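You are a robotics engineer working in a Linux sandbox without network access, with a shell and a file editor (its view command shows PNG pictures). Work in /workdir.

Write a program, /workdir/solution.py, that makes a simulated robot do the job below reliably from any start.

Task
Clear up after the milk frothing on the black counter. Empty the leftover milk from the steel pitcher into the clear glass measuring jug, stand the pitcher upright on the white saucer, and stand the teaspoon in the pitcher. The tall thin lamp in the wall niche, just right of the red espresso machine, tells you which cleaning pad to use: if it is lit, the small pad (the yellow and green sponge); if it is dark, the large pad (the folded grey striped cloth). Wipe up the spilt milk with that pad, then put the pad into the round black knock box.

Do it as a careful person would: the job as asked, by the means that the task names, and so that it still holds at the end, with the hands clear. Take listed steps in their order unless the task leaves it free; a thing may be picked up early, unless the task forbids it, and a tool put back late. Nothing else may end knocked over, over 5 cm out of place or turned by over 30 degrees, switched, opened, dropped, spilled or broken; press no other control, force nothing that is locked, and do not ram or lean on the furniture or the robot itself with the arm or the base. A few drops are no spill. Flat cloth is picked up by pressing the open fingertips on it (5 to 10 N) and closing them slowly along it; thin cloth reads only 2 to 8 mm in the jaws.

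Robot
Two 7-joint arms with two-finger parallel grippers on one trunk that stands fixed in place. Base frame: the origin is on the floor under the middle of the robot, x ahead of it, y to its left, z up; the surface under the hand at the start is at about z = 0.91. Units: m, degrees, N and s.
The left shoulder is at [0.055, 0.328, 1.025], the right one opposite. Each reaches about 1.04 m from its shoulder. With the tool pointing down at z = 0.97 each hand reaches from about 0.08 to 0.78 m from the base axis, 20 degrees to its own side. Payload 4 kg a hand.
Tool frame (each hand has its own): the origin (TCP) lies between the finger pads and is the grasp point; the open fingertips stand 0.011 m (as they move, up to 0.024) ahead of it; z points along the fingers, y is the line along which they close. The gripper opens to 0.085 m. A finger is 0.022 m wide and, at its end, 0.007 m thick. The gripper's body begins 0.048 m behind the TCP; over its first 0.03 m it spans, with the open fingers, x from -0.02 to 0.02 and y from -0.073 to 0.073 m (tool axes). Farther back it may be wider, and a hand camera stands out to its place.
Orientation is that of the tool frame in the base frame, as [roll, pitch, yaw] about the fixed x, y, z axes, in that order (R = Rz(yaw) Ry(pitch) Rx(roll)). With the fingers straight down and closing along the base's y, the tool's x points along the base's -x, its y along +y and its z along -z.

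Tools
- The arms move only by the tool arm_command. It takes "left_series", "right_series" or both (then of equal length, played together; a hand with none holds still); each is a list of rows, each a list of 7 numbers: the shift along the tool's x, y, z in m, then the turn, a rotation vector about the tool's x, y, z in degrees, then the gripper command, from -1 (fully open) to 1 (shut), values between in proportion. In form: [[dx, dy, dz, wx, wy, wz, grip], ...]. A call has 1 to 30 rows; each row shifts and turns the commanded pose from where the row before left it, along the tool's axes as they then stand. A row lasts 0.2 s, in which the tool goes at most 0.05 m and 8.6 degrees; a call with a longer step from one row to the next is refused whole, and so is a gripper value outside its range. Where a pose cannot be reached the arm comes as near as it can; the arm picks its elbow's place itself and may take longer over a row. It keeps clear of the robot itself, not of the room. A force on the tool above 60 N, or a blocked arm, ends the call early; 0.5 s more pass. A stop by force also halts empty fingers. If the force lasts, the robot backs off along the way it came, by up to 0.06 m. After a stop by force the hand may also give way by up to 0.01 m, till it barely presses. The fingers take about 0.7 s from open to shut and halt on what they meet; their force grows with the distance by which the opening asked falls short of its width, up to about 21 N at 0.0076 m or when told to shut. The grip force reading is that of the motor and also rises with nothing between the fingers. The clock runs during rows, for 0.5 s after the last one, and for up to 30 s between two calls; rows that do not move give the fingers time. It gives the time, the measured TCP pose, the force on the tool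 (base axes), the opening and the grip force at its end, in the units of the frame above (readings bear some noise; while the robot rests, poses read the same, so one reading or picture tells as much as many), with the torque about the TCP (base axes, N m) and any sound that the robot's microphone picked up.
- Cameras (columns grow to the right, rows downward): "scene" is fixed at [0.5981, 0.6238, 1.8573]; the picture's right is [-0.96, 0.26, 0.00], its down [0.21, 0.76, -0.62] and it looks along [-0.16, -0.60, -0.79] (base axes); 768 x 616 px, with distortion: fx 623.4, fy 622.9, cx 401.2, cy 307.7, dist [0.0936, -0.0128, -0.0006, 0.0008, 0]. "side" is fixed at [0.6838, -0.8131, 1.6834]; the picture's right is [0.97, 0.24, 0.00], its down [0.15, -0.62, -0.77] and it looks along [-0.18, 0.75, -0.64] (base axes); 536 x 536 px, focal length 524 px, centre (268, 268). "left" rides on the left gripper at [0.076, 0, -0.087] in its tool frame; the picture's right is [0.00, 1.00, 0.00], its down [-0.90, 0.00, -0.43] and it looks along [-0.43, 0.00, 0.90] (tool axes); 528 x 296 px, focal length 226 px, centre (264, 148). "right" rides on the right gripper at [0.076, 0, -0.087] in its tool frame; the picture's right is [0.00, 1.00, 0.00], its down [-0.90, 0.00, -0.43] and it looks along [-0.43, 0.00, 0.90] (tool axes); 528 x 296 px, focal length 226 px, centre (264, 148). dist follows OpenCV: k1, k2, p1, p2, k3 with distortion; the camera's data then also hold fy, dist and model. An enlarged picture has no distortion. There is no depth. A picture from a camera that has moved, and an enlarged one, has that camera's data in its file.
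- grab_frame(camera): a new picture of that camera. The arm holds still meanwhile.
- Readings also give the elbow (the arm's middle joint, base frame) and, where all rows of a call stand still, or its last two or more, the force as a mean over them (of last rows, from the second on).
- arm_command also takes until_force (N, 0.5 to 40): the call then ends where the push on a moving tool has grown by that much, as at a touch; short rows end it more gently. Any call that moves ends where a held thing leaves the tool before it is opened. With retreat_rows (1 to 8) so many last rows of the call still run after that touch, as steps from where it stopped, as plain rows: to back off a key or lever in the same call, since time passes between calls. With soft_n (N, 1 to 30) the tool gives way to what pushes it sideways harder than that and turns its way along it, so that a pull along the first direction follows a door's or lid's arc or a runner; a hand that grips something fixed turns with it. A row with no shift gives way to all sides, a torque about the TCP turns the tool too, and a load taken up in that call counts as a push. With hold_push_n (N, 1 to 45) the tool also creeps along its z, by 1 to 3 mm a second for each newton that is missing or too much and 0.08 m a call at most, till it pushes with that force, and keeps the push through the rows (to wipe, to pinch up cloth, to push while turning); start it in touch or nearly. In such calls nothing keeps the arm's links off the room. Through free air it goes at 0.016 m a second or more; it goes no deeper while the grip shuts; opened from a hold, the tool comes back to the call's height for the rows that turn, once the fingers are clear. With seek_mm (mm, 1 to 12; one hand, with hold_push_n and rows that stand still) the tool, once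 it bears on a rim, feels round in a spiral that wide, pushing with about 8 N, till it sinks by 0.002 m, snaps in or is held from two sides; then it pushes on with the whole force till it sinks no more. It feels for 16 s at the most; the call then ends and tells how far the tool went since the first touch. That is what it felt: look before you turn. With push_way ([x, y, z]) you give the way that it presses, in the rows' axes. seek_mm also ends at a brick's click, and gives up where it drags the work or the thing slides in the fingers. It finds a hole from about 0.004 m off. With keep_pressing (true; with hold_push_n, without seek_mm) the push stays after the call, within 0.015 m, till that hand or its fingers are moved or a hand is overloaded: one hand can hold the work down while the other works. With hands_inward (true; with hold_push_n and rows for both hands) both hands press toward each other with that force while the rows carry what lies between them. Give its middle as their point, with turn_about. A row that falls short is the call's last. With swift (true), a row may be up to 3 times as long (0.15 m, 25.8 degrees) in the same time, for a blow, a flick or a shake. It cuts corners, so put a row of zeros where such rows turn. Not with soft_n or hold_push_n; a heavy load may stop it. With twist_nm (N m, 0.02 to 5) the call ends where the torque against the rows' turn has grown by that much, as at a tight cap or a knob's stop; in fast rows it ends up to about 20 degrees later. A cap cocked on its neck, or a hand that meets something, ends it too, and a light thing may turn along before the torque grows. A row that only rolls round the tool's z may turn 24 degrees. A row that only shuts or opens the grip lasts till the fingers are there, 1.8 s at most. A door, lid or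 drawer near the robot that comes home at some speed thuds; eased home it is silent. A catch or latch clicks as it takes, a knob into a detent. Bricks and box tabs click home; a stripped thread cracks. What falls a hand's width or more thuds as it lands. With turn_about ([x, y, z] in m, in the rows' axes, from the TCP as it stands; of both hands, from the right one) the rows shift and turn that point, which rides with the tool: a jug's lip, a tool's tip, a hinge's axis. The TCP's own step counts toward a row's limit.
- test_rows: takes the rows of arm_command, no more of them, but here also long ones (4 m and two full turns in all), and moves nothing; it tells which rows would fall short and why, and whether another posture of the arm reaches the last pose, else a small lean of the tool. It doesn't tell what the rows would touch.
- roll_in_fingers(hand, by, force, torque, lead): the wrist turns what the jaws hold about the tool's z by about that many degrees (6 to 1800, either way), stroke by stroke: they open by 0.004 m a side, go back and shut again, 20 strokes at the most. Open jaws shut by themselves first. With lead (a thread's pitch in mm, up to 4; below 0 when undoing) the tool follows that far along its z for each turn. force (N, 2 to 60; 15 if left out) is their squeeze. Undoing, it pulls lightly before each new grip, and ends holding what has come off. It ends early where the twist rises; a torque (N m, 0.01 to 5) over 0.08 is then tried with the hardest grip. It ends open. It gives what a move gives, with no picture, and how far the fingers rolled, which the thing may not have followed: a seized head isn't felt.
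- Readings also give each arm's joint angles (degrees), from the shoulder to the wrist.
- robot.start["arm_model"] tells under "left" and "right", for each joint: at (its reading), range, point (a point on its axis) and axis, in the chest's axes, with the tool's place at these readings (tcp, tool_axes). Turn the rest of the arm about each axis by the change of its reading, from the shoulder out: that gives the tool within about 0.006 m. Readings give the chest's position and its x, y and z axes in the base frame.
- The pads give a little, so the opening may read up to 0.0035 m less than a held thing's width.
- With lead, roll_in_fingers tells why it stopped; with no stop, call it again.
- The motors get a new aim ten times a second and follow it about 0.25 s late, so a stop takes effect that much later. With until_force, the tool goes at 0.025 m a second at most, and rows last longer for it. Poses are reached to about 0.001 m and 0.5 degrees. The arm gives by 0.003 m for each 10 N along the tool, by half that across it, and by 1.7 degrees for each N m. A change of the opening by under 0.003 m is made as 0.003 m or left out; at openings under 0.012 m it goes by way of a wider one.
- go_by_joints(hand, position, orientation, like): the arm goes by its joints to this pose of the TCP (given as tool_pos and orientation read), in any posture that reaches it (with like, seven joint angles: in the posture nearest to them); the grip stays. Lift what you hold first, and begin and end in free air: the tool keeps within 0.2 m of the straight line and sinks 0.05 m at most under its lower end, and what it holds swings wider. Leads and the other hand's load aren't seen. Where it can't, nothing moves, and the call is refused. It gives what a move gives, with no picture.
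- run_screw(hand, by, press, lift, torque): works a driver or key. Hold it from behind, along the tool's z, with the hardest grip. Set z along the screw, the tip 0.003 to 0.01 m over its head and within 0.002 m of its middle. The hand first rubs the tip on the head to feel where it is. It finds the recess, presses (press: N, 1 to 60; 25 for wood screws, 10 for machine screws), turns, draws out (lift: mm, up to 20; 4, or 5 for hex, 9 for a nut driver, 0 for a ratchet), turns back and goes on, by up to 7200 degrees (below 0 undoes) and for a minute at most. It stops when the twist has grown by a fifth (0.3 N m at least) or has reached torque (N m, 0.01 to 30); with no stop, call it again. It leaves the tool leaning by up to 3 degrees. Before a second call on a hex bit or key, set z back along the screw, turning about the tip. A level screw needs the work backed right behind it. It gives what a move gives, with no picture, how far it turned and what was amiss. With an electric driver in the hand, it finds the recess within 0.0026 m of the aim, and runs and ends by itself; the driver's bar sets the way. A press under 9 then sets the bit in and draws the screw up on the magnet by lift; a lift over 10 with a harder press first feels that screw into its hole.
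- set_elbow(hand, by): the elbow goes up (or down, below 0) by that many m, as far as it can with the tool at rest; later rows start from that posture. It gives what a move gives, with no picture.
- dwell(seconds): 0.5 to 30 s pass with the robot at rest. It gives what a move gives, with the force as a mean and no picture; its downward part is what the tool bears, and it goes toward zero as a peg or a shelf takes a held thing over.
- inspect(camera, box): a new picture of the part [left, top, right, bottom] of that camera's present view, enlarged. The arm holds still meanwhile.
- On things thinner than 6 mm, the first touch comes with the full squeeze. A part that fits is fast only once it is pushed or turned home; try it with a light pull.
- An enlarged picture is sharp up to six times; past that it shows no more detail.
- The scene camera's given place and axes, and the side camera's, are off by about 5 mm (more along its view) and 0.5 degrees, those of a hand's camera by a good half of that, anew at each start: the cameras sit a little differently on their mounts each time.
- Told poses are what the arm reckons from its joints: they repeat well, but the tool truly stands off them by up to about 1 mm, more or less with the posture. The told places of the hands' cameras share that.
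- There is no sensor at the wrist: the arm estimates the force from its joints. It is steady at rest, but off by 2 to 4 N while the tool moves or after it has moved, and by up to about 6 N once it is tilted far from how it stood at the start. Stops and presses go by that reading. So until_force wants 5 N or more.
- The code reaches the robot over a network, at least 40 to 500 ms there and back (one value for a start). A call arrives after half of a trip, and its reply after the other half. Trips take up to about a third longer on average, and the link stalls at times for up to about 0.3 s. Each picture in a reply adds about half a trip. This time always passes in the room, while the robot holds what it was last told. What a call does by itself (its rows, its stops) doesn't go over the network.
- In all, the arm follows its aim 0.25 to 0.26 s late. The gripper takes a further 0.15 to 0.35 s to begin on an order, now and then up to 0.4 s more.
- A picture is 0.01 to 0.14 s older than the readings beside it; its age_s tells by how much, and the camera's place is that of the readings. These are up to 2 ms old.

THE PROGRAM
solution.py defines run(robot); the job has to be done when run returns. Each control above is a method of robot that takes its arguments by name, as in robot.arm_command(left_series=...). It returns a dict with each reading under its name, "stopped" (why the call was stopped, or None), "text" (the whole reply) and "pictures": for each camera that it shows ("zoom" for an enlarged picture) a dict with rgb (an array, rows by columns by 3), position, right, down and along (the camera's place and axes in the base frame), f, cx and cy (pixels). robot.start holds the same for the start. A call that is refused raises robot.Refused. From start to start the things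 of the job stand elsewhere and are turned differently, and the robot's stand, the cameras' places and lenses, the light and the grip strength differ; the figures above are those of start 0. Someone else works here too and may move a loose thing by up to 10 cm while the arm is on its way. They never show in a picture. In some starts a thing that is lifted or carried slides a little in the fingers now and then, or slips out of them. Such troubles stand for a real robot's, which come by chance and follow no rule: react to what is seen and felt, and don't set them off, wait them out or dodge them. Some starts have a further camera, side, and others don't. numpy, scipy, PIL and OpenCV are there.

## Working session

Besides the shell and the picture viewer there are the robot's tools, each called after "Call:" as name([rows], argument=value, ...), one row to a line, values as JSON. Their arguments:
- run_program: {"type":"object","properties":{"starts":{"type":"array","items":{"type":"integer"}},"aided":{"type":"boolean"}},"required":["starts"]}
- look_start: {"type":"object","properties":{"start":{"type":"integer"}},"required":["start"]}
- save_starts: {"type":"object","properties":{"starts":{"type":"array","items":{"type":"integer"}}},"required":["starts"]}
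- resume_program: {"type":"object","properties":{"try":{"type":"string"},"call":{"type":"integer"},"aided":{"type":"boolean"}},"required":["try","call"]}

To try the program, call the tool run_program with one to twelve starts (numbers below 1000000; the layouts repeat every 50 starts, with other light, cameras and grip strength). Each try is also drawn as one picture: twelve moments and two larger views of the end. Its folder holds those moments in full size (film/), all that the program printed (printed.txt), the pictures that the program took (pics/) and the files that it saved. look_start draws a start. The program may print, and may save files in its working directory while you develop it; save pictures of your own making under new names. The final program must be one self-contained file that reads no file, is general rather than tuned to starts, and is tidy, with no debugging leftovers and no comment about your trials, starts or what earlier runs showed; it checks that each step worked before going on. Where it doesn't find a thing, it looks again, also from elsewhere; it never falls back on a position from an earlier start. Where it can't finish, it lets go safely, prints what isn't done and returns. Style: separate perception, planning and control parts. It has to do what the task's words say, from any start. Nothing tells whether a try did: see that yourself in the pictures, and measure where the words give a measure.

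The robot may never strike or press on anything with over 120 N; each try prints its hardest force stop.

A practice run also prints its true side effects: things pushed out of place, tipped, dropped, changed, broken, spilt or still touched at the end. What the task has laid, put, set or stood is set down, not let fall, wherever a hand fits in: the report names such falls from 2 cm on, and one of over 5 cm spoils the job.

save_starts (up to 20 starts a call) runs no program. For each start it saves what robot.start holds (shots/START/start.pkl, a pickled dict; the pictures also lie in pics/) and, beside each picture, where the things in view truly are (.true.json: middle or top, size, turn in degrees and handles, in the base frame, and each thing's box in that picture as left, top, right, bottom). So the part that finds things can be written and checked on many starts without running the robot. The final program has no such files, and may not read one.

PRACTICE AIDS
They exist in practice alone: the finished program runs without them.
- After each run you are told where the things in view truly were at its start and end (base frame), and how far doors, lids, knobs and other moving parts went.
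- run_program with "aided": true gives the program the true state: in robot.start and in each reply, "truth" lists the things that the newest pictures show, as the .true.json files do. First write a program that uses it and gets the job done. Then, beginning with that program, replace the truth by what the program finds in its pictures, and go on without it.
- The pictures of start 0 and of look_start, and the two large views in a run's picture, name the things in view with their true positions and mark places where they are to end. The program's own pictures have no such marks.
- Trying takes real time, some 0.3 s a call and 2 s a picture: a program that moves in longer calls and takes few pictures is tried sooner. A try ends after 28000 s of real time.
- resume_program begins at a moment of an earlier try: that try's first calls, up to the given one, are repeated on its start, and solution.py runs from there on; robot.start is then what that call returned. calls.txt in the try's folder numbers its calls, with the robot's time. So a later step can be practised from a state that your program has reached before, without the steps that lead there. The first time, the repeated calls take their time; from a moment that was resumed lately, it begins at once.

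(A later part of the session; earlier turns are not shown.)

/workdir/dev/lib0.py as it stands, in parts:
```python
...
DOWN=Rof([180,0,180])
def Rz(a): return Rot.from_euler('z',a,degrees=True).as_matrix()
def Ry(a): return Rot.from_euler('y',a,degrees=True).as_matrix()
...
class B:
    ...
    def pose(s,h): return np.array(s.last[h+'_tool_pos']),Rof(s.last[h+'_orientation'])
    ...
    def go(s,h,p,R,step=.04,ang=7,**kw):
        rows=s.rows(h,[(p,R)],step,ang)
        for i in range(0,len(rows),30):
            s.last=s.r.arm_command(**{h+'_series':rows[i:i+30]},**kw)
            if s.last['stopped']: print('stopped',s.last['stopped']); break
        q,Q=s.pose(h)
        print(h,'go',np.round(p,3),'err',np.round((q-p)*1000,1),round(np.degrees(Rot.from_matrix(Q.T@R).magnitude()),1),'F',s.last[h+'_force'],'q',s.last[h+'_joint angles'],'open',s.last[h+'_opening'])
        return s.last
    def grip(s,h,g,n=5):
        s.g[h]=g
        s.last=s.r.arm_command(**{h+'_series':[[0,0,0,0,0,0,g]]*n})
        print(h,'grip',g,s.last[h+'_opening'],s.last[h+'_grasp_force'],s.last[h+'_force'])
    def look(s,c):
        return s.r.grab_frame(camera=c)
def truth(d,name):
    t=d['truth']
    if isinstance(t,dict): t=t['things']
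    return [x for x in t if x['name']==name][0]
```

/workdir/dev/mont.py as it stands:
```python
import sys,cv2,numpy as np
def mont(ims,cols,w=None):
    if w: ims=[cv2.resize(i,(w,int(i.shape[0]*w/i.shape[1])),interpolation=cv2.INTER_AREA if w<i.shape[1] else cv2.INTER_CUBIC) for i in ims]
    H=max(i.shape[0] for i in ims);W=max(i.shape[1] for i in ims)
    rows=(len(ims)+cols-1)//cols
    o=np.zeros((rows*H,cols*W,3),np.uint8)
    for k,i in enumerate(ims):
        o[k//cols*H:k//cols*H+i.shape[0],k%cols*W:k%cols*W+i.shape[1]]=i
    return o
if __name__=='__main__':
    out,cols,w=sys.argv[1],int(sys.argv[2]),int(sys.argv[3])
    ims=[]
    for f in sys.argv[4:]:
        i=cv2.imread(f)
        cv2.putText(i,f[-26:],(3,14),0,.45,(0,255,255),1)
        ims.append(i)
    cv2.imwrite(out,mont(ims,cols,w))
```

View /workdir/dev/m.png

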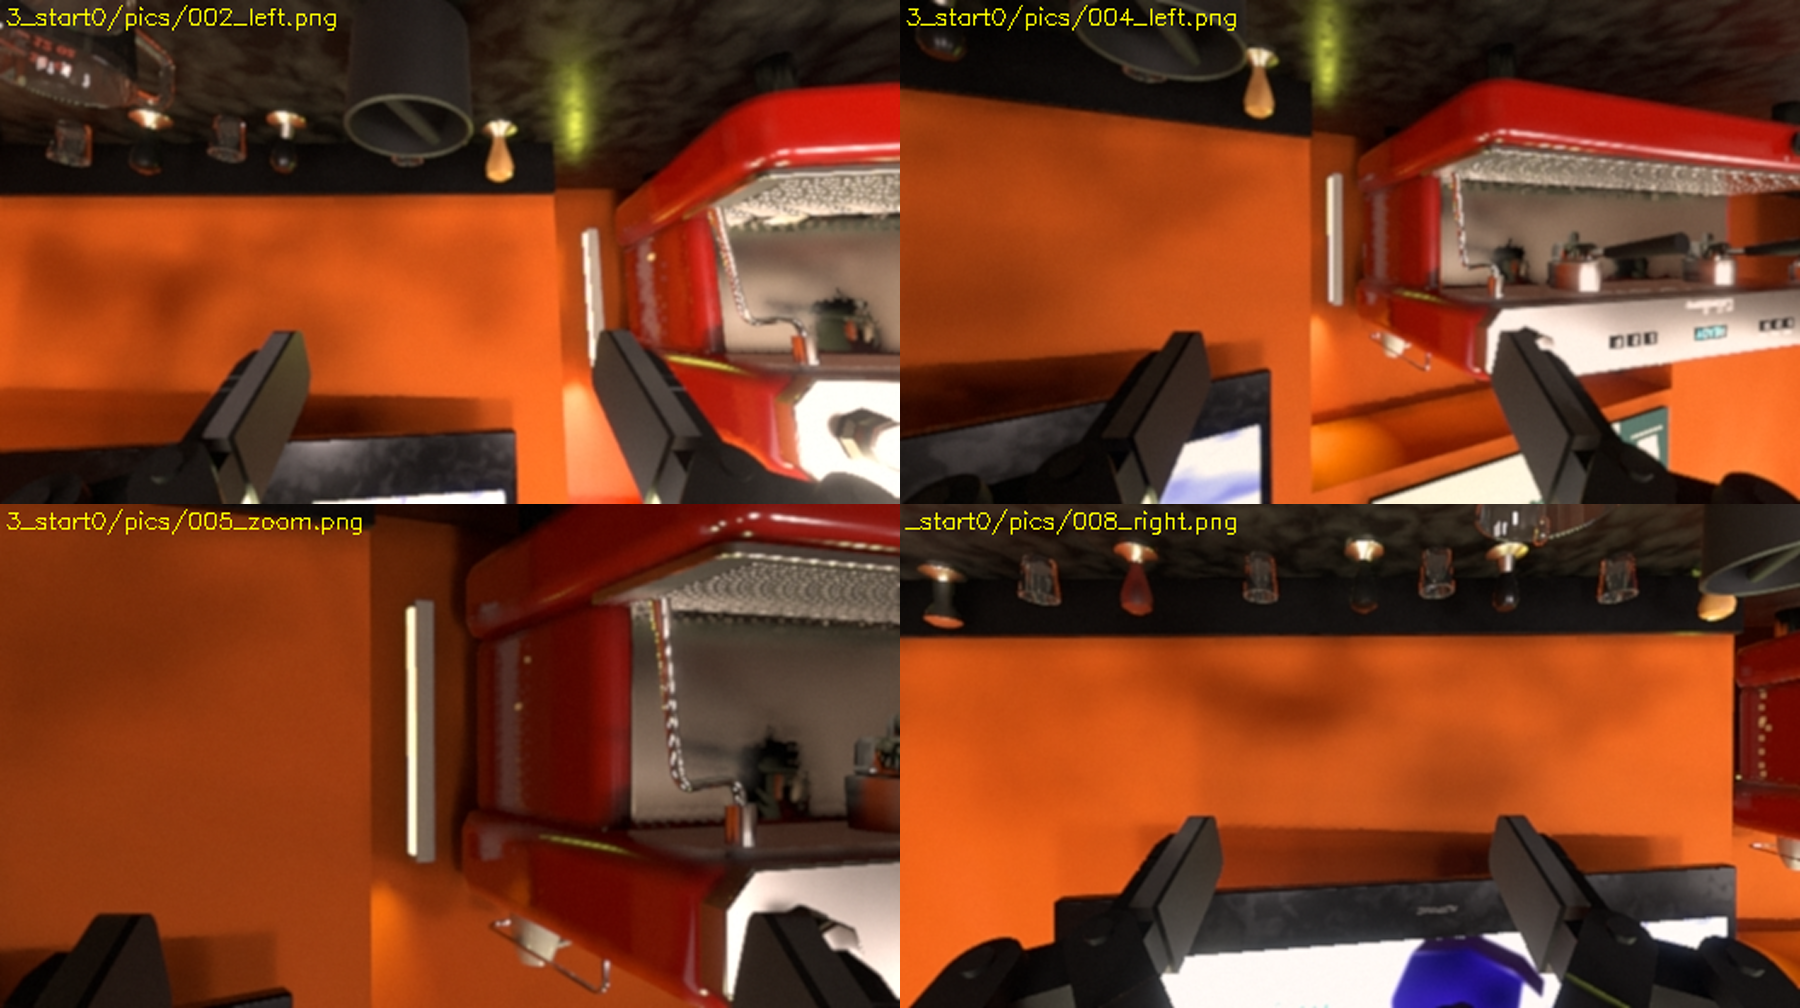

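```bash
cd /workdir; cat >> dev/lib0.py <<'E'
def proj(c,P):
    d=np.array(P)-c['position']; x,y,z=d@c['right'],d@c['down'],d@c['along']
    x/=z;y/=z
    if 'dist' in c:
        k1,k2,p1,p2,k3=c['dist']; r2=x*x+y*y; k=1+k1*r2+k2*r2*r2+k3*r2**3
        x,y=x*k+2*p1*x*y+p2*(r2+2*x*x),y*k+p1*(r2+2*y*y)+2*p2*x*y
    return c['cx']+c['f']*x,c['cy']+c.get('fy',c['f'])*y,z
def zoom(robot,name,c,P,rad):
    u,v,z=proj(c,P); h=c['f']*rad/z; H,W=c['rgb'].shape[:2]; w=h*W/H
    u=np.clip(u,w,W-w); v=np.clip(v,h,H-h)
    return robot.inspect(camera=name,box=[float(u-w),float(v-h),float(u+w),float(v+h)])['pictures']['zoom']
E
cat dev/lib0.py > solution.py; cat >> solution.py <<'E'
def run(robot):
    b=B(robot)
    for n in ['milk pitcher','measuring jug','saucer','teaspoon','sponge','knock box','bar cloth']:
        for c in ['scene','side']:
            try: zoom(robot,c,robot.start['pictures'][c],truth(robot.start,n)['centre'],.09)
            except Exception as e: print(n,c,e)
E
```

```text
(no output)
```

Call:
run_program(starts=[0], aided=true)

```text
start 0: the program ran to its end; ended at 2 s after 14 calls; force stops 0; side effects: sponge was laid on the spill, not wiped over it; picture: runs/004_start0/film.png
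truly, at the start (base frame, m): milk pitcher middle [0.562, -0.339, 0.958], turned 111.0 degrees; measuring jug middle [0.663, -0.036, 0.966], turned -159.0 degrees; saucer middle [0.719, -0.305, 0.919], turned 79.0 degrees; teaspoon middle [0.394, -0.049, 0.917], turned -13.0 degrees; sponge middle [0.404, 0.218, 0.926]; knock box middle [0.739, 0.255, 0.97], turned 113.0 degrees; bar cloth middle [0.479, 0.481, 0.913], its own corners [[0.427, 0.525, 0.911], [0.425, 0.519, 0.913], [0.426, 0.518, 0.914], [0.429, 0.522, 0.917]], 28% lying open
truly, at the end (base frame, m): milk pitcher middle [0.562, -0.339, 0.958], turned 111.0 degrees; measuring jug middle [0.663, -0.036, 0.966], turned -159.0 degrees; saucer middle [0.719, -0.305, 0.919], turned 79.0 degrees; teaspoon middle [0.394, -0.049, 0.917], turned -13.0 degrees; sponge middle [0.404, 0.218, 0.926]; knock box middle [0.739, 0.255, 0.97], turned 113.0 degrees; bar cloth middle [0.479, 0.481, 0.913], its own corners [[0.427, 0.525, 0.911], [0.425, 0.519, 0.913], [0.426, 0.518, 0.914], [0.429, 0.522, 0.917]], 28% lying open
```

```bash
cd /workdir; python3 dev/mont.py dev/m.png 4 480 $(ls runs/004_start0/pics/*zoom.png | head -12)
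```

```text
(no output)
```

View /workdir/dev/m.png

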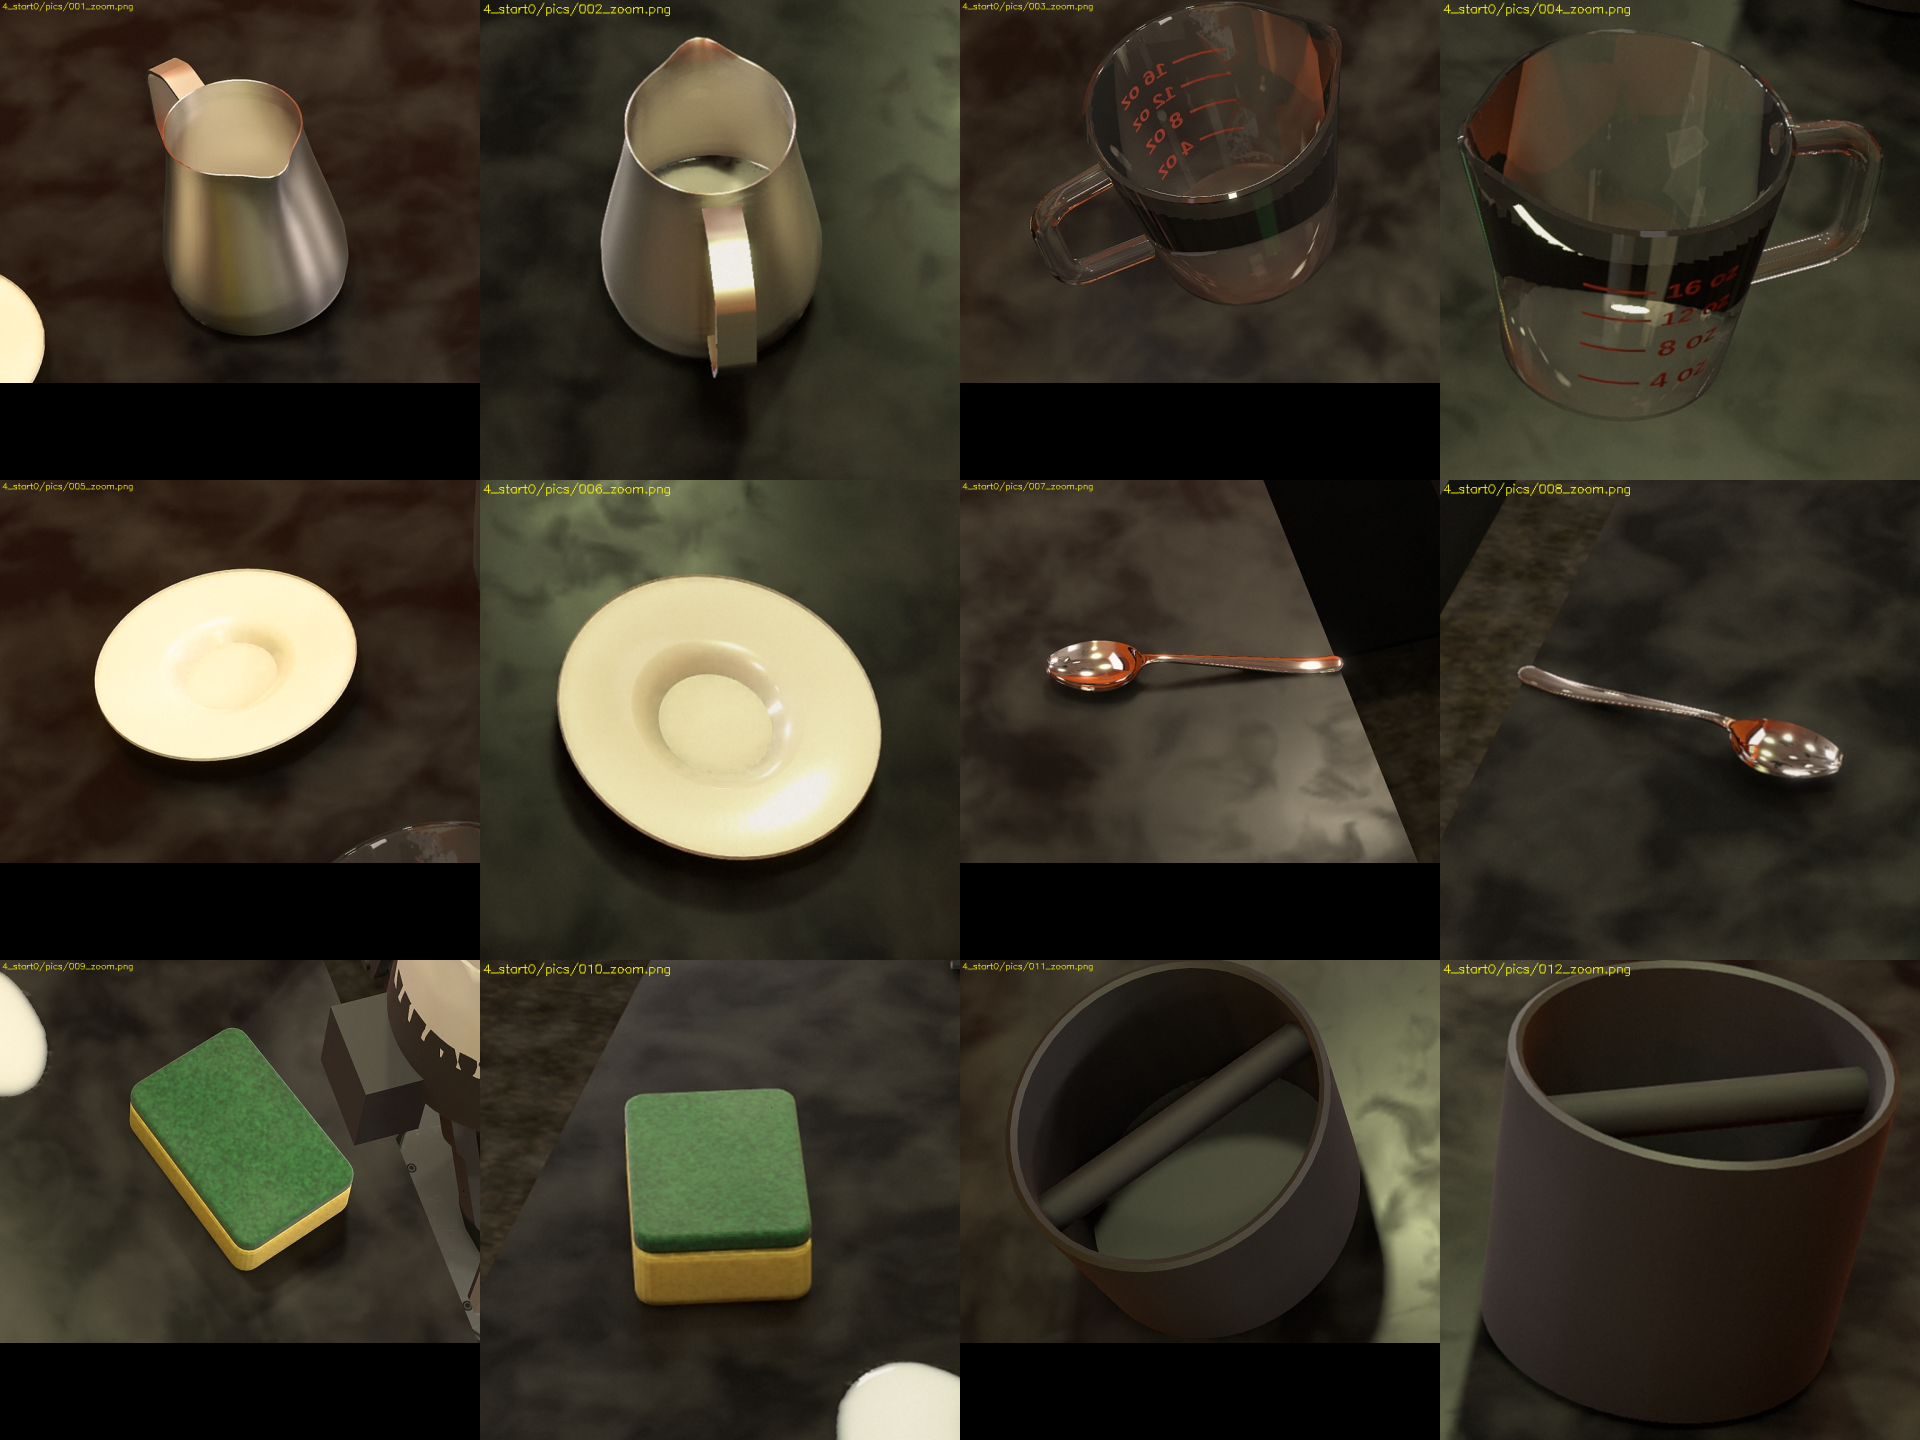

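```bash
cd /workdir; cat >> dev/lib0.py <<'E'
CAM_P=np.array([.076,0,-.087])
def view_pose(eye,target,roll=0):
    a=np.array(target,float)-eye; a/=np.linalg.norm(a)
    if abs(a[2])>.999: right=np.array([0,1.,0])
    else:
        right=np.cross([0,0,1.],a); right/=np.linalg.norm(right)
    right=Rot.from_rotvec(a*roll,degrees=True).apply(right)
    down=np.cross(a,right)
    C=np.stack([right,down,a],1)
    s,c=np.sin(np.radians(25.5)),np.cos(np.radians(25.5))
    T=np.array([[0,1,0],[-c,0,-s],[-s,0,c]]).T
    R=C@T.T
    return np.array(eye)-R@CAM_P,R
def eul(R): return [float(x) for x in Rot.from_matrix(R).as_euler('xyz',degrees=True)]
E
cat dev/lib0.py > solution.py; cat >> solution.py <<'E'
def run(robot):
    b=B(robot)
    P=truth(robot.start,'milk pitcher'); c=np.array(P['centre'])
    def shot(h,eye,t,rad):
        p,R=view_pose(np.array(eye),t)
        b.go(h,p,R)
        im=b.look(h)['pictures'][h]
        zoom(robot,h,im,t,rad)
    shot('right',c+[0,0,.3],c,.075)
    a=np.radians(P['yaw']-90)
    b.go('right',*view_pose(c+[.25*np.cos(a),.25*np.sin(a),.15],c+[0,0,.1]))
    shot('right',c+[.25*np.cos(a),.25*np.sin(a),.02],c,.06)
    b.go('right',*view_pose(c+[.25*np.cos(a),.25*np.sin(a),.2],c+[0,0,.1]))
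    c=np.array(truth(robot.start,'teaspoon')['centre'])
    shot('right',c+[0,0,.25],c,.05)
    c=np.array(truth(robot.start,'knock box')['centre'])
    shot('left',c+[-.1,0,.3],c,.11)
    shot('left',c+[-.25,0,.2],c,.11)
    c=np.array(truth(robot.start,'bar cloth')['centre'])
    shot('left',c+[0,0,.25],c,.08)
    c=np.array(truth(robot.start,'measuring jug')['centre'])
    shot('right',c+[-.15,0,.3],c,.11)
E
```

```text
(no output)
```

Call:
run_program(starts=[4], aided=true)

```text
start 4: the program crashed; ended at 14 s after 17 calls; force stops 0; side effects: sponge was laid on the spill, not wiped over it; picture: runs/005_start4/film.png
truly, at the start (base frame, m): milk pitcher middle [0.61, -0.021, 0.958], turned -82.0 degrees; measuring jug middle [0.796, -0.004, 0.966], turned 7.0 degrees; saucer middle [0.79, -0.36, 0.919], turned 102.0 degrees; teaspoon middle [0.399, -0.235, 0.917], turned -177.0 degrees; sponge middle [0.59, 0.218, 0.926]; knock box middle [0.757, 0.281, 0.97], turned -77.0 degrees
truly, at the end (base frame, m): milk pitcher middle [0.61, -0.021, 0.958], turned -82.0 degrees; measuring jug middle [0.796, -0.004, 0.966], turned 7.0 degrees; saucer middle [0.79, -0.36, 0.919], turned 102.0 degrees; teaspoon middle [0.399, -0.235, 0.917], turned -177.0 degrees; sponge middle [0.59, 0.218, 0.926]; knock box middle [0.757, 0.281, 0.97], turned -77.0 degrees; bar cloth middle [0.479, 0.431, 0.913], its own corners [[0.427, 0.475, 0.911], [0.425, 0.469, 0.913], [0.426, 0.468, 0.914], [0.429, 0.472, 0.917]], 28% lying open; right steam arm middle [0.764, 0.583, 1.205], turned to 0.0 degrees (shut 0.0, open 100.0); tamper middle [0.954, 0.333, 0.958], turned -90.0 degrees; tasting glass middle [0.958, 0.178, 0.94], turned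 -90.0 degrees
truly, parts that move: right steam arm turns from 0 (shut) to 100 (open) degrees: 0 at the start, 0 to 0 on the way, 0 at the end
right go [ 0.641 -0.021  1.147] err [-253.2 -121.8  103.2] 21.4 F [-0.6, -0.1, 1.1] q [22.3, 15.5, -9.3, 50.6, 0.3, 117.6, 148.8] open 0.0851
right go [ 0.477 -0.04   1.117] err [0.2 0.7 0.1] 0.1 F [-3.0, 0.0, 3.9] q [38.7, 4.6, -18.6, 112.6, 65.6, 43.1, 88.2] open 0.0851
right go [ 0.475 -0.04   1.   ] err [-0.   0.   0.2] 0.3 F [-2.3, 1.4, 3.3] q [45.4, 19.5, -17.4, 130.2, 106.2, 51.1, 36.8] open 0.0851
right go [ 0.476 -0.04   1.146] err [ 0.1  0.  -0.1] 0.3 F [-1.2, 0.6, 1.7] q [19.9, 5.6, -34.2, 98.4, 42.0, 51.7, 115.8] open 0.0851
right go [ 0.43  -0.235  1.056] err [-0.2  0.3  0.7] 0.3 F [-0.8, 1.3, -0.6] q [-4.5, 31.6, -26.7, 70.8, 4.4, 104.6, 158.3] open 0.0851
left go [0.722 0.281 1.174] err [-247.9  -94.5   65.2] 5.2 F [0.8, -0.7, -0.1] q [15.6, 23.2, -6.5, 41.1, 2.1, 117.5, 159.5] open 0.0851
left go [0.613 0.281 1.125] err [-0.4  0.  -0.4] 0.5 F [-0.6, -0.4, -0.7] q [2.9, 15.3, -4.8, 79.8, 5.0, 59.8, 170.9] open 0.0851
Traceback (most recent call last):
  File "solution.py", line 84, in run
    c=np.array(truth(robot.start,'bar cloth')['centre'])
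               ~~~~~^^^^^^^^^^^^^^^^^^^^^^^^^
  File "solution.py", line 40, in truth
    return [x for x in t if x['name']==name][0]
           ~~~~~~~~~~~~~~~~~~~~~~~~~~~~~~~~~^^^
IndexError: list index out of range
```

```bash
cd /workdir; ls runs/005_start4/pics/*zoom.png;  python3 dev/mont.py dev/m.png 2 900 $(ls runs/005_start4/pics/*zoom.png | sed -n '2p;3p;5p') $(ls runs/005_start4/pics/*left.png | tail -1)
```

```text
runs/005_start4/pics/003_zoom.png
runs/005_start4/pics/008_zoom.png
runs/005_start4/pics/012_zoom.png
runs/005_start4/pics/016_zoom.png
runs/005_start4/pics/019_zoom.png
```

View /workdir/dev/m.png

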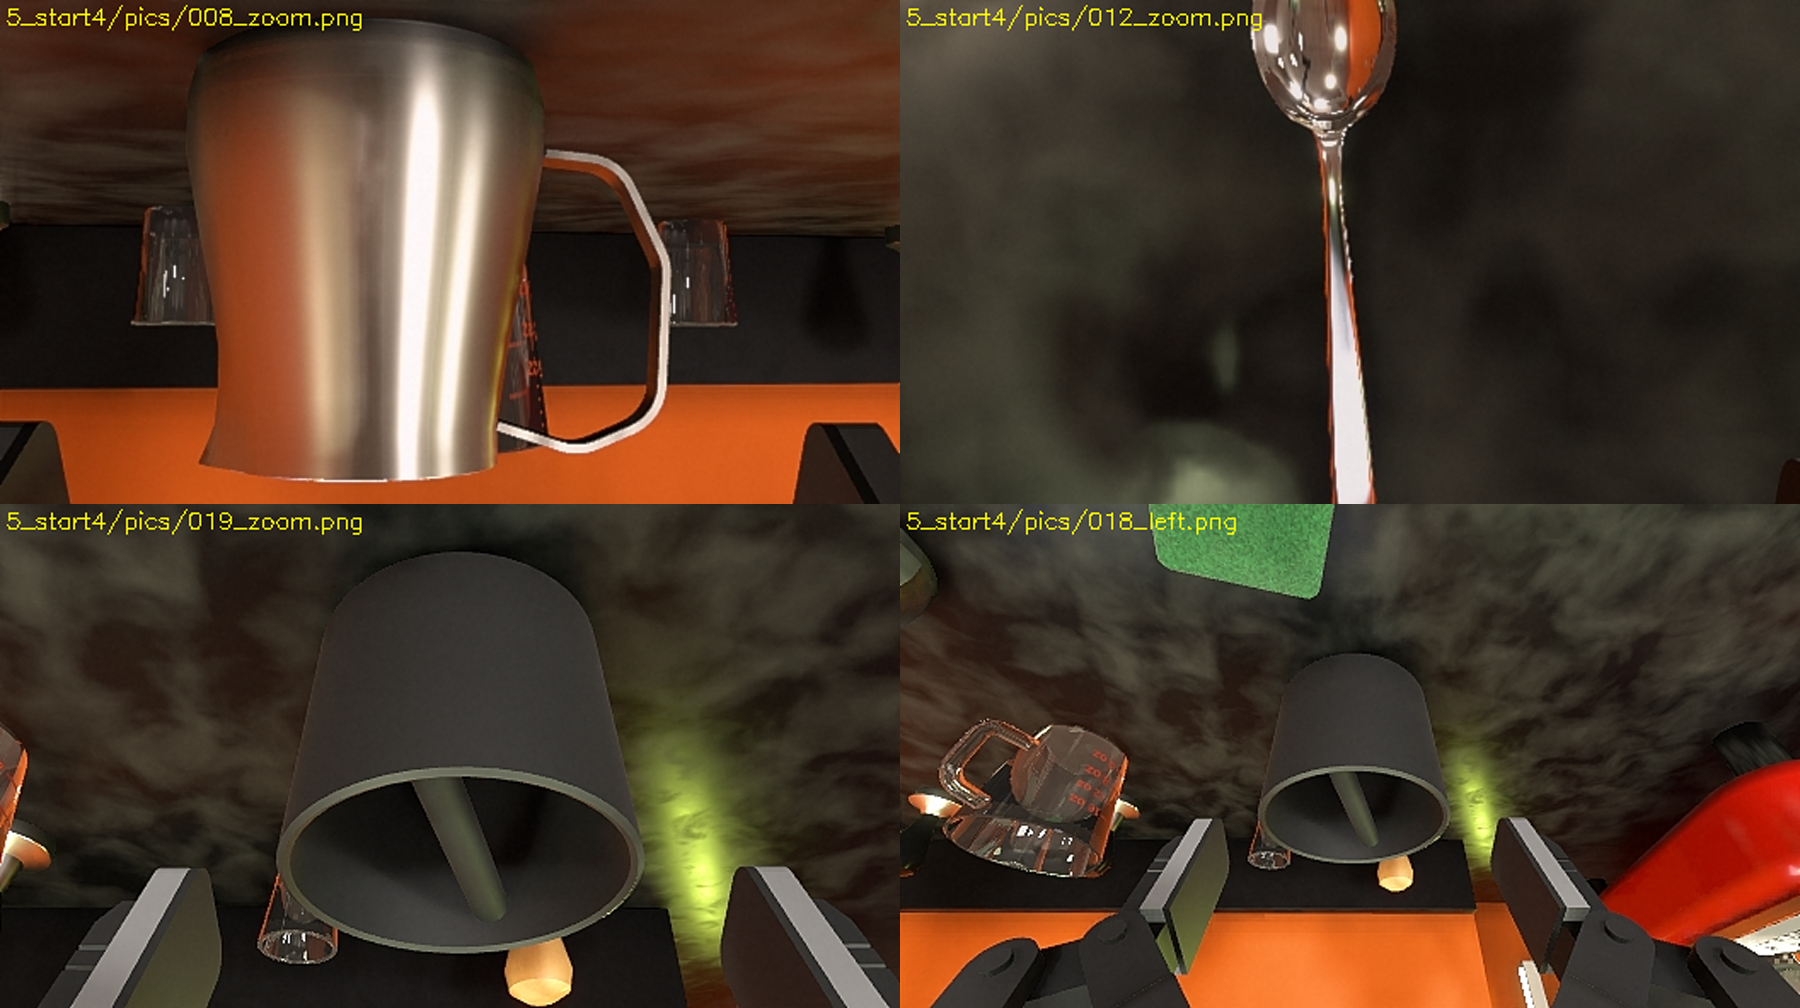

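```bash
cd /workdir; cat > dev/u.py <<'E'
import json,cv2,numpy as np,sys,pickle
sys.path.insert(0,'/workdir/dev')
from mont import mont
def load(path):
    c=json.load(open(path[:-4]+'.json'))
    for k in ['position','right','down','along','dist']:
        if k in c: c[k]=np.array(c[k],float)
    c['rgb']=cv2.imread(path)[...,::-1].copy()
    return c
def proj(c,P):
    d=np.array(P)-c['position']; x,y,z=d@c['right'],d@c['down'],d@c['along']
    x=x/z;y=y/z
    if 'dist' in c:
        k1,k2,p1,p2,k3=c['dist']; r2=x*x+y*y; k=1+k1*r2+k2*r2*r2+k3*r2**3
        x,y=x*k+2*p1*x*y+p2*(r2+2*x*x),y*k+p1*(r2+2*y*y)+2*p2*x*y
    return c['cx']+c['f']*x,c['cy']+c.get('fy',c['f'])*y,z
def plane(c,o,ex,ey,xr,yr,res,grid=0.01,gain=1):
    xs=np.arange(xr[0],xr[1],res); ys=np.arange(yr[1],yr[0],-res)
    X,Y=np.meshgrid(xs,ys)
    P=np.array(o)+X[...,None]*np.array(ex)+Y[...,None]*np.array(ey)
    u,v,z=proj(c,P)
    im=cv2.remap(c['rgb'],(u-.5).astype('f4'),(v-.5).astype('f4'),cv2.INTER_CUBIC)[...,::-1].copy()
    im=np.clip(255*(im/255.)**(1/gain),0,255).astype('u1')
    if grid:
        ov=im.copy()
        for g in np.arange(np.ceil(xr[0]/grid),xr[1]/grid):
            x=int(round((g*grid-xr[0])/res)); cv2.line(ov,(x,0),(x,9999),(255,255,0),1); cv2.putText(im,'%d'%round(g*grid*1000),(x+2,12),0,.4,(0,255,255),1)
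        for g in np.arange(np.ceil(yr[0]/grid),yr[1]/grid):
            y=int(round((yr[1]-g*grid)/res)); cv2.line(ov,(0,y),(9999,y),(255,255,0),1); cv2.putText(im,'%d'%round(g*grid*1000),(2,y-2),0,.4,(0,255,255),1)
        im=cv2.addWeighted(im,.7,ov,.3,0)
    return im
E
cat > /tmp/t.py <<'E'
import sys; sys.path.insert(0,'dev')
from u import *
c=load('runs/005_start4/pics/008_zoom.png')
a=np.radians(-82); e=np.array([np.cos(a),np.sin(a),0])
i1=plane(c,[.61,-.021,.91],e,[0,0,1],(-.08,.07),(-.01,.11),.0002)
c=load('runs/005_start4/pics/019_zoom.png')
a=np.radians(-77); e=np.array([np.cos(a),np.sin(a),0]); f=np.array([-e[1],e[0],0])
i2=plane(c,[.757,.281,1.03],e,f,(-.09,.09),(-.09,.09),.0003,gain=1.5)
c=load('runs/004_start0/pics/011_zoom.png')
a=np.radians(113); e=np.array([np.cos(a),np.sin(a),0]); f=np.array([-e[1],e[0],0])
i3=plane(c,[.739,.255,1.03],e,f,(-.09,.09),(-.09,.09),.0003,gain=1.8)
c=load('runs/004_start0/pics/012_zoom.png')
i4=plane(c,[.739,.255,1.03],e,f,(-.09,.09),(-.09,.09),.0003,gain=1.8)
cv2.imwrite('dev/m.png',mont([i1,i2,i3,i4],2))
E
python3 /tmp/t.py
```

```text
(no output)
```

View /workdir/dev/m.png

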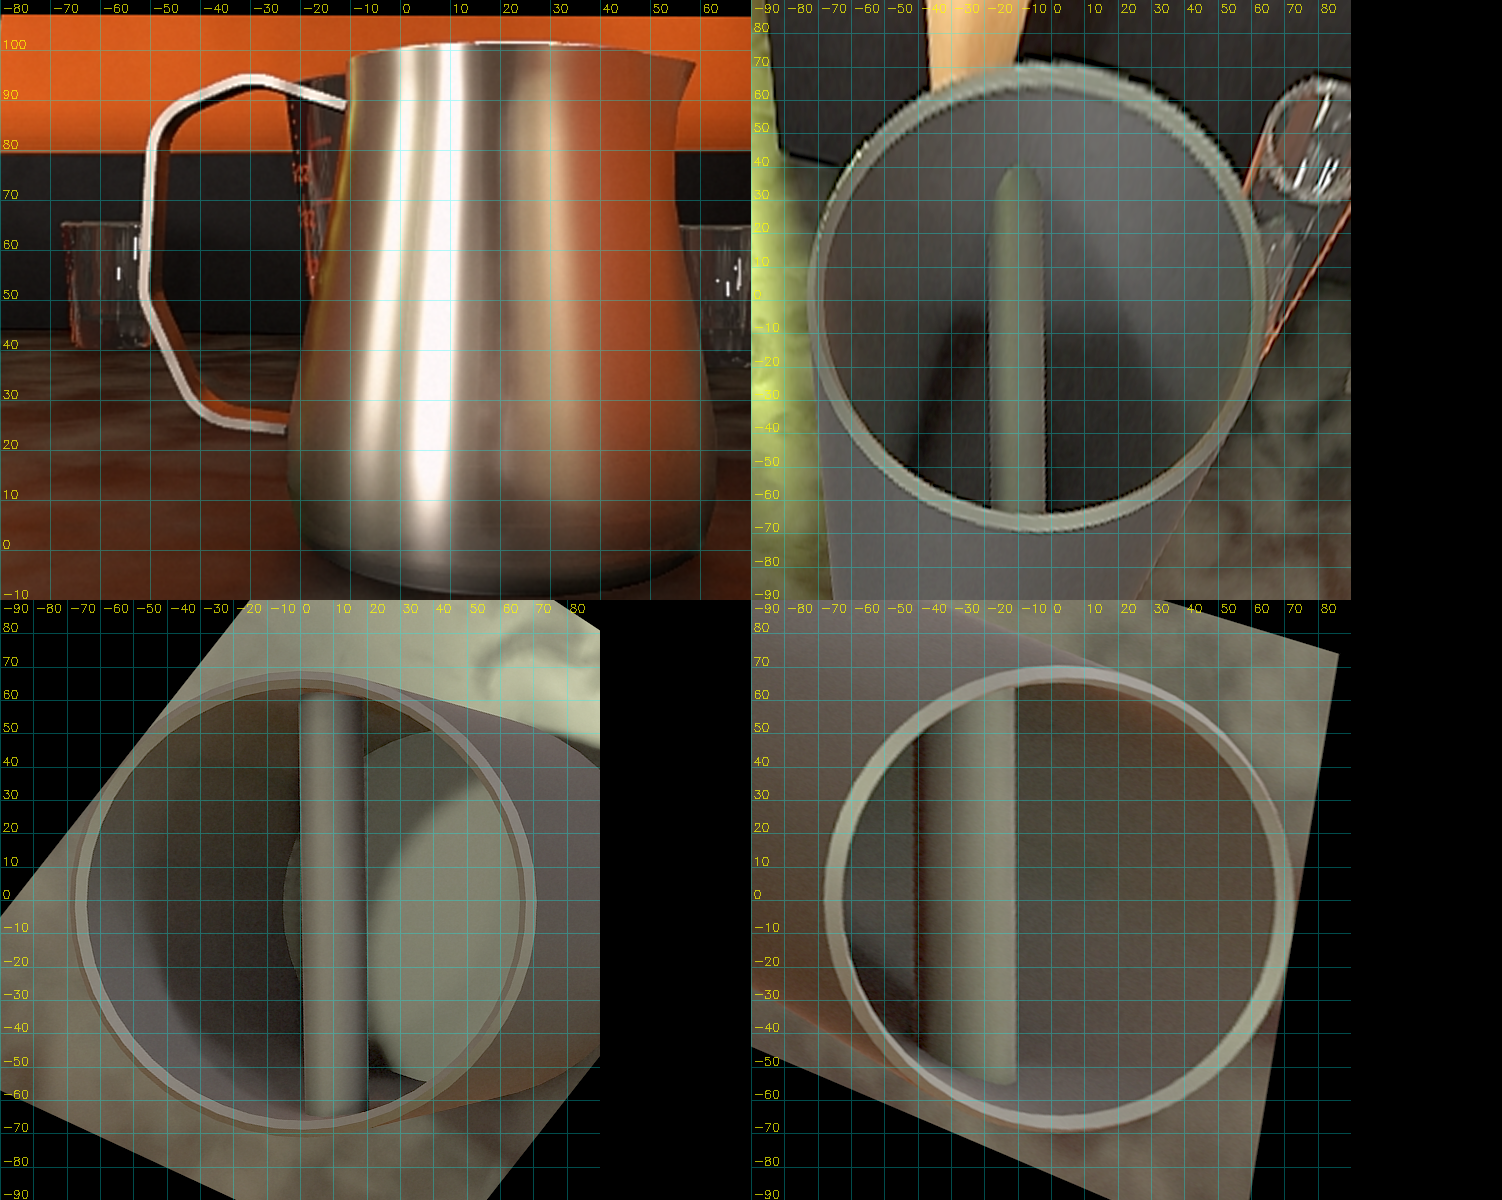

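```bash
cd /workdir
cat > dev/kin.py <<'E'
import numpy as np
from scipy.spatial.transform import Rotation as Rot
class Kin:
    def __init__(s,start,h):
        m=start['arm_model'][h]; c=np.array(start['chest position'])
        s.q0=np.radians(m['at']); s.lim=np.radians(m['range'])
        s.pt=np.array(m['point'])+c; s.ax=np.array(m['axis']); s.ax/=np.linalg.norm(s.ax,axis=1)[:,None]
        s.tcp=np.array(m['tcp'])+c; s.R0=np.array(m['tool_axes']).T
        s.K=np.array([np.cross(np.eye(3),a) for a in s.ax]); s.K2=s.K@s.K
    def fk(s,q):
        R=np.eye(3); t=np.zeros(3); P=np.zeros((7,3)); A=np.zeros((7,3))
        d=q-s.q0
        for i in range(7):
            P[i]=R@s.pt[i]+t; A[i]=R@s.ax[i]
            Ri=np.eye(3)+np.sin(d[i])*s.K[i]+(1-np.cos(d[i]))*s.K2[i]
            t=t+R@(s.pt[i]-Ri@s.pt[i]); R=R@Ri
        p=R@s.tcp+t
        J=np.vstack([np.cross(A,p-P).T,A.T])
        return p,R@s.R0,J,P
    def ik(s,q,p,R,n=20):
        q=q.copy()
        for i in range(n):
            p0,R0,J,P=s.fk(q)
            e=np.r_[p-p0,Rot.from_matrix(R@R0.T).as_rotvec()]
            if np.abs(e).max()<1e-4: break
            dq=J.T@np.linalg.solve(J@J.T+1e-4*np.eye(6),e)
            q+=dq*min(1,.4/np.abs(dq).max())
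        return q
E
cat > /tmp/t.py <<'E'
import sys,pickle; sys.path.insert(0,'dev')
from kin import *
np.set_printoptions(precision=3,suppress=True)
d=pickle.load(open('shots/4/start.pkl','rb'))
for h in ['left','right']:
    k=Kin(d,h)
    p,R,J,P=k.fk(np.zeros(7)); print(h,p,R,P,J[3:].T,sep='\n')
k=Kin(d,'right')
for q in [[38.7, 4.6, -18.6, 112.6, 65.6, 43.1, 88.2],[45.4, 19.5, -17.4, 130.2, 106.2, 51.1, 36.8]]: print(k.fk(np.radians(q))[0])
for s in range(40):
    d=pickle.load(open(f'shots/{s}/start.pkl','rb'))
    if s<12: print(s,d['left_joint angles'],d['right_joint angles'])
E
python3 /tmp/t.py
cat dev/lib0.py > solution.py; cat >> solution.py <<'E'
def run(robot):
    b=B(robot); log=[]
    def gj(h,p,R,like):
        b.last=robot.go_by_joints(hand=h,position=list(p),orientation=eul(R),like=like); print(h,'gj',b.last['time'],b.last[h+'_joint angles'],b.last[h+'_tool_pos'],b.last['stopped'])
    gj('left',[.4,.35,1.2],Ry(-20)@Rz(180)@DOWN,[0,10,0,70,0,80,0])
    gj('right',[.45,-.35,1.15],Ry(-20)@Rz(180)@DOWN,[0,10,0,70,0,80,0])
    h='right'
    def seg(p,R):
        rows=b.rows(h,[(p,R)])
        t=robot.test_rows(**{h+'_series':rows[:30]}); print('TEST',t['text'])
        for i in range(0,len(rows),3):
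            b.last=robot.arm_command(**{h+'_series':rows[i:i+3]})
            log.append((b.last[h+'_tool_pos'],b.last[h+'_orientation'],b.last[h+'_joint angles'],b.last['time']))
        print(b.last[h+'_tool_pos'],b.last[h+'_joint angles'],b.last['stopped'])
    seg([.5,-.4,1.1],Rz(90)@Ry(-45)@DOWN@Rz(180))
    seg([.62,-.15,1.15],Rz(90)@Ry(-45)@DOWN@Rz(180))
    seg([.62,-.05,1.2],Rz(90)@Ry(15)@DOWN@Rz(180))
    seg([.62,-.05,1.2],Rz(90)@Ry(70)@DOWN@Rz(180))
    seg([.62,-.15,1.15],Rz(90)@Ry(-45)@DOWN@Rz(180))
    seg([.5,-.4,1.1],Rz(90)@Ry(-45)@DOWN@Rz(180))
    t=robot.test_rows(right_series=b.rows(h,[([.5,-.4,1.3],Rz(180)@Ry(-45)@DOWN@Rz(180))])); print({k:v for k,v in t.items() if k!='truth'})
    pickle.dump(log,open('log.pkl','wb'))
E
```

```text
left
[0.06  0.329 2.069]
[[-1. -0. -0.]
 [ 0. -1.  0.]
 [-0.  0.  1.]]
[[0.06  0.33  0.896]
 [0.06  0.336 1.025]
 [0.06  0.342 1.235]
 [0.06  0.336 1.446]
 [0.06  0.329 1.654]
 [0.06  0.329 1.76 ]
 [0.06  0.329 1.927]]
[[ 0.  0. -1.]
 [ 0.  1.  0.]
 [ 0.  0.  1.]
 [ 0.  1.  0.]
 [ 0. -0.  1.]
 [ 0.  1. -0.]
 [-0.  0.  1.]]
right
[ 0.06  -0.328  2.069]
[[-1.  0. -0.]
 [-0. -1. -0.]
 [-0. -0.  1.]]
[[ 0.06  -0.33   0.896]
 [ 0.06  -0.335  1.025]
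 [ 0.06  -0.342  1.235]
 [ 0.06  -0.335  1.446]
 [ 0.06  -0.329  1.654]
 [ 0.06  -0.329  1.76 ]
 [ 0.06  -0.328  1.927]]
[[ 0.  0.  1.]
 [ 0.  1.  0.]
 [ 0. -0. -1.]
 [ 0.  1.  0.]
 [ 0.  0. -1.]
 [-0.  1.  0.]
 [ 0.  0. -1.]]
[ 0.477 -0.039  1.117]
[ 0.475 -0.039  1.001]
0 [-109.5, -21.7, -76.5, 89.9, -21.2, 95.0, -147.9] [25.7, 4.4, -4.1, 59.6, 0.3, 116.1, 150.3]
1 [24.9, 8.2, -9.8, 55.2, 1.6, 116.7, 146.2] [26.0, 4.6, -4.1, 59.2, 0.5, 116.1, 150.1]
2 [29.3, 20.1, 46.6, 71.7, -14.6, 94.1, -165.5] [35.6, 0.0, 10.0, 64.4, -0.2, 115.8, 154.1]
3 [104.2, -27.5, 70.2, 92.8, 26.1, 96.5, 146.6] [98.0, -13.0, 54.2, 69.6, 11.8, 117.4, 140.9]
4 [26.4, 9.5, -9.5, 53.6, 1.8, 116.9, 145.1] [27.0, 5.7, -3.9, 58.1, 0.4, 116.4, 149.1]
5 [21.6, 11.5, -19.0, 51.4, 4.3, 117.4, 141.7] [25.6, 3.8, -3.7, 60.2, 0.3, 116.0, 150.9]
6 [117.7, -42.9, 59.2, 92.7, 38.1, 108.3, 126.9] [23.1, 4.4, -7.1, 59.6, 0.6, 116.1, 150.1]
7 [-107.9, -18.1, -80.0, 89.8, -17.9, 93.2, -152.6] [99.2, -12.4, 55.9, 69.2, 11.5, 117.4, 141.2]
8 [99.1, -21.8, 73.3, 92.9, 21.0, 93.4, 154.2] [71.0, -12.6, 35.8, 72.4, 8.3, 117.5, 147.8]
9 [117.8, -43.0, 59.1, 92.9, 38.2, 108.2, 126.9] [105.3, -7.5, 67.6, 66.4, 8.0, 116.3, 145.7]
10 [117.7, -42.9, 59.2, 92.7, 38.0, 108.2, 126.9] [90.3, -8.8, 53.6, 68.6, 7.9, 116.5, 146.5]
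11 [-71.0, 24.1, -100.7, 89.8, 23.7, 94.5, 151.3] [86.2, -7.8, 51.4, 68.4, 6.8, 116.3, 148.0]
```

Call:
run_program(starts=[4])

```text
start 4: the program ran to its end; ended at 40 s after 30 calls; force stops 0; side effects: sponge was laid on the spill, not wiped over it; picture: runs/006_start4/film.png
truly, at the start (base frame, m): milk pitcher middle [0.61, -0.021, 0.958], turned -82.0 degrees; measuring jug middle [0.796, -0.004, 0.966], turned 7.0 degrees; saucer middle [0.79, -0.36, 0.919], turned 102.0 degrees; teaspoon middle [0.399, -0.235, 0.917], turned -177.0 degrees; sponge middle [0.59, 0.218, 0.926]; knock box middle [0.757, 0.281, 0.97], turned -77.0 degrees
truly, at the end (base frame, m): milk pitcher middle [0.61, -0.021, 0.958], turned -82.0 degrees; measuring jug middle [0.796, -0.004, 0.966], turned 7.0 degrees; saucer middle [0.79, -0.36, 0.919], turned 102.0 degrees; teaspoon middle [0.399, -0.235, 0.917], turned -177.0 degrees; sponge middle [0.59, 0.218, 0.926]; knock box middle [0.757, 0.281, 0.97], turned -77.0 degrees; bar cloth middle [0.479, 0.431, 0.913], its own corners [[0.427, 0.475, 0.911], [0.425, 0.469, 0.913], [0.426, 0.468, 0.914], [0.429, 0.472, 0.917]], 28% lying open; right steam arm middle [0.764, 0.583, 1.205], turned to 0.0 degrees (shut 0.0, open 100.0)
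truly, parts that move: right steam arm turns from 0 (shut) to 100 (open) degrees: 0 at the start, 0 to 0 on the way, 0 at the end
left gj 7.7 [-14.1, -10.2, -6.9, 90.6, -3.6, 79.6, 7.1] [0.4003, 0.3494, 1.1999] None
right gj 15.6 [-12.3, -3.7, -7.4, 94.3, -2.2, 69.7, 5.4] [0.4495, -0.3503, 1.1497] None
TEST every row is in reach
[0.5004, -0.3996, 1.1008] [-32.4, 31.1, 1.7, 70.8, -38.1, 103.8, 123.6] None
TEST every row is in reach
[0.6205, -0.151, 1.1502] [-5.4, 36.2, -2.7, 53.0, -43.4, 92.9, 91.6] None
TEST right hand would fall short: row 5, 6, 7, 8, 9 (row 5: joint 6 at its end (1 is at the shoulder); short by 0.007 m and 3.0 degrees; no clear posture reaches the last pose from here)
[0.6199, -0.1001, 1.1756] [15.3, 48.6, 6.5, 8.3, -22.5, 118.4, 67.2] None
TEST right hand would fall short: row 1, 2, 3, 4, 5, 6, 7, 8, 9, 10, 11, 12, 13 (row 1: joint 6 at its end (1 is at the shoulder); short by 0.004 m and 6.0 degrees; no clear posture reaches the last pose from here)
[0.6183, -0.1001, 1.1742] [14.6, 48.7, -18.9, 9.1, 3.3, 117.3, 65.2] None
TEST every row is in reach
[0.6197, -0.1502, 1.1508] [-18.9, 39.9, -35.5, 52.6, -22.8, 86.0, 81.8] None
TEST every row is in reach
[0.4994, -0.4002, 1.0996] [-51.7, 35.3, -34.0, 70.2, -23.2, 96.1, 110.7] None
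{'stopped': None, 'text': 'right hand would fall short: row 4, 5, 6, 7, 8, 9, 10, 11, 12, 13 (row 4: joint 6 at its end (1 is at the shoulder); short by 0.015 m and 7.0 degrees; no clear posture reaches the last pose from here)', 'right hand would fall short': 'row 4, 5, 6, 7, 8, 9, 10, 11, 12, 13 (row 4: joint 6 at its end (1 is at the shoulder); short by 0.015 m and 7.0 degrees; no clear posture reaches the last pose from here)', 'pictures': {}}
```

```bash
cd /workdir; cat dev/lib0.py > solution.py; cat >> solution.py <<'E'
def run(robot):
    b=B(robot); log=[]
    def gj(h,p,R,like):
        b.last=robot.go_by_joints(hand=h,position=list(p),orientation=eul(R),like=like); print(h,'gj',b.last['time'],b.last[h+'_joint angles'],b.last[h+'_tool_pos'],b.last['stopped'])
    T=np.array([.45,-.25,1.1])
    b.go('right',T,DOWN)
    p,R=view_pose(np.array([.45,.3,1.22]),T+[0,0,.14],roll=180)
    gj('left',p,R,[0,10,0,70,0,80,0])
    for yaw,g in [(0,-1),(90,-1),(90,1)]:
        b.go('right',T,Rz(yaw)@DOWN); b.grip('right',g)
        im=b.look('left')['pictures']['left']
        zoom(robot,'left',im,T+[0,0,.1],.15)
        print(b.pose('right'))
E
```

```text
(no output)
```

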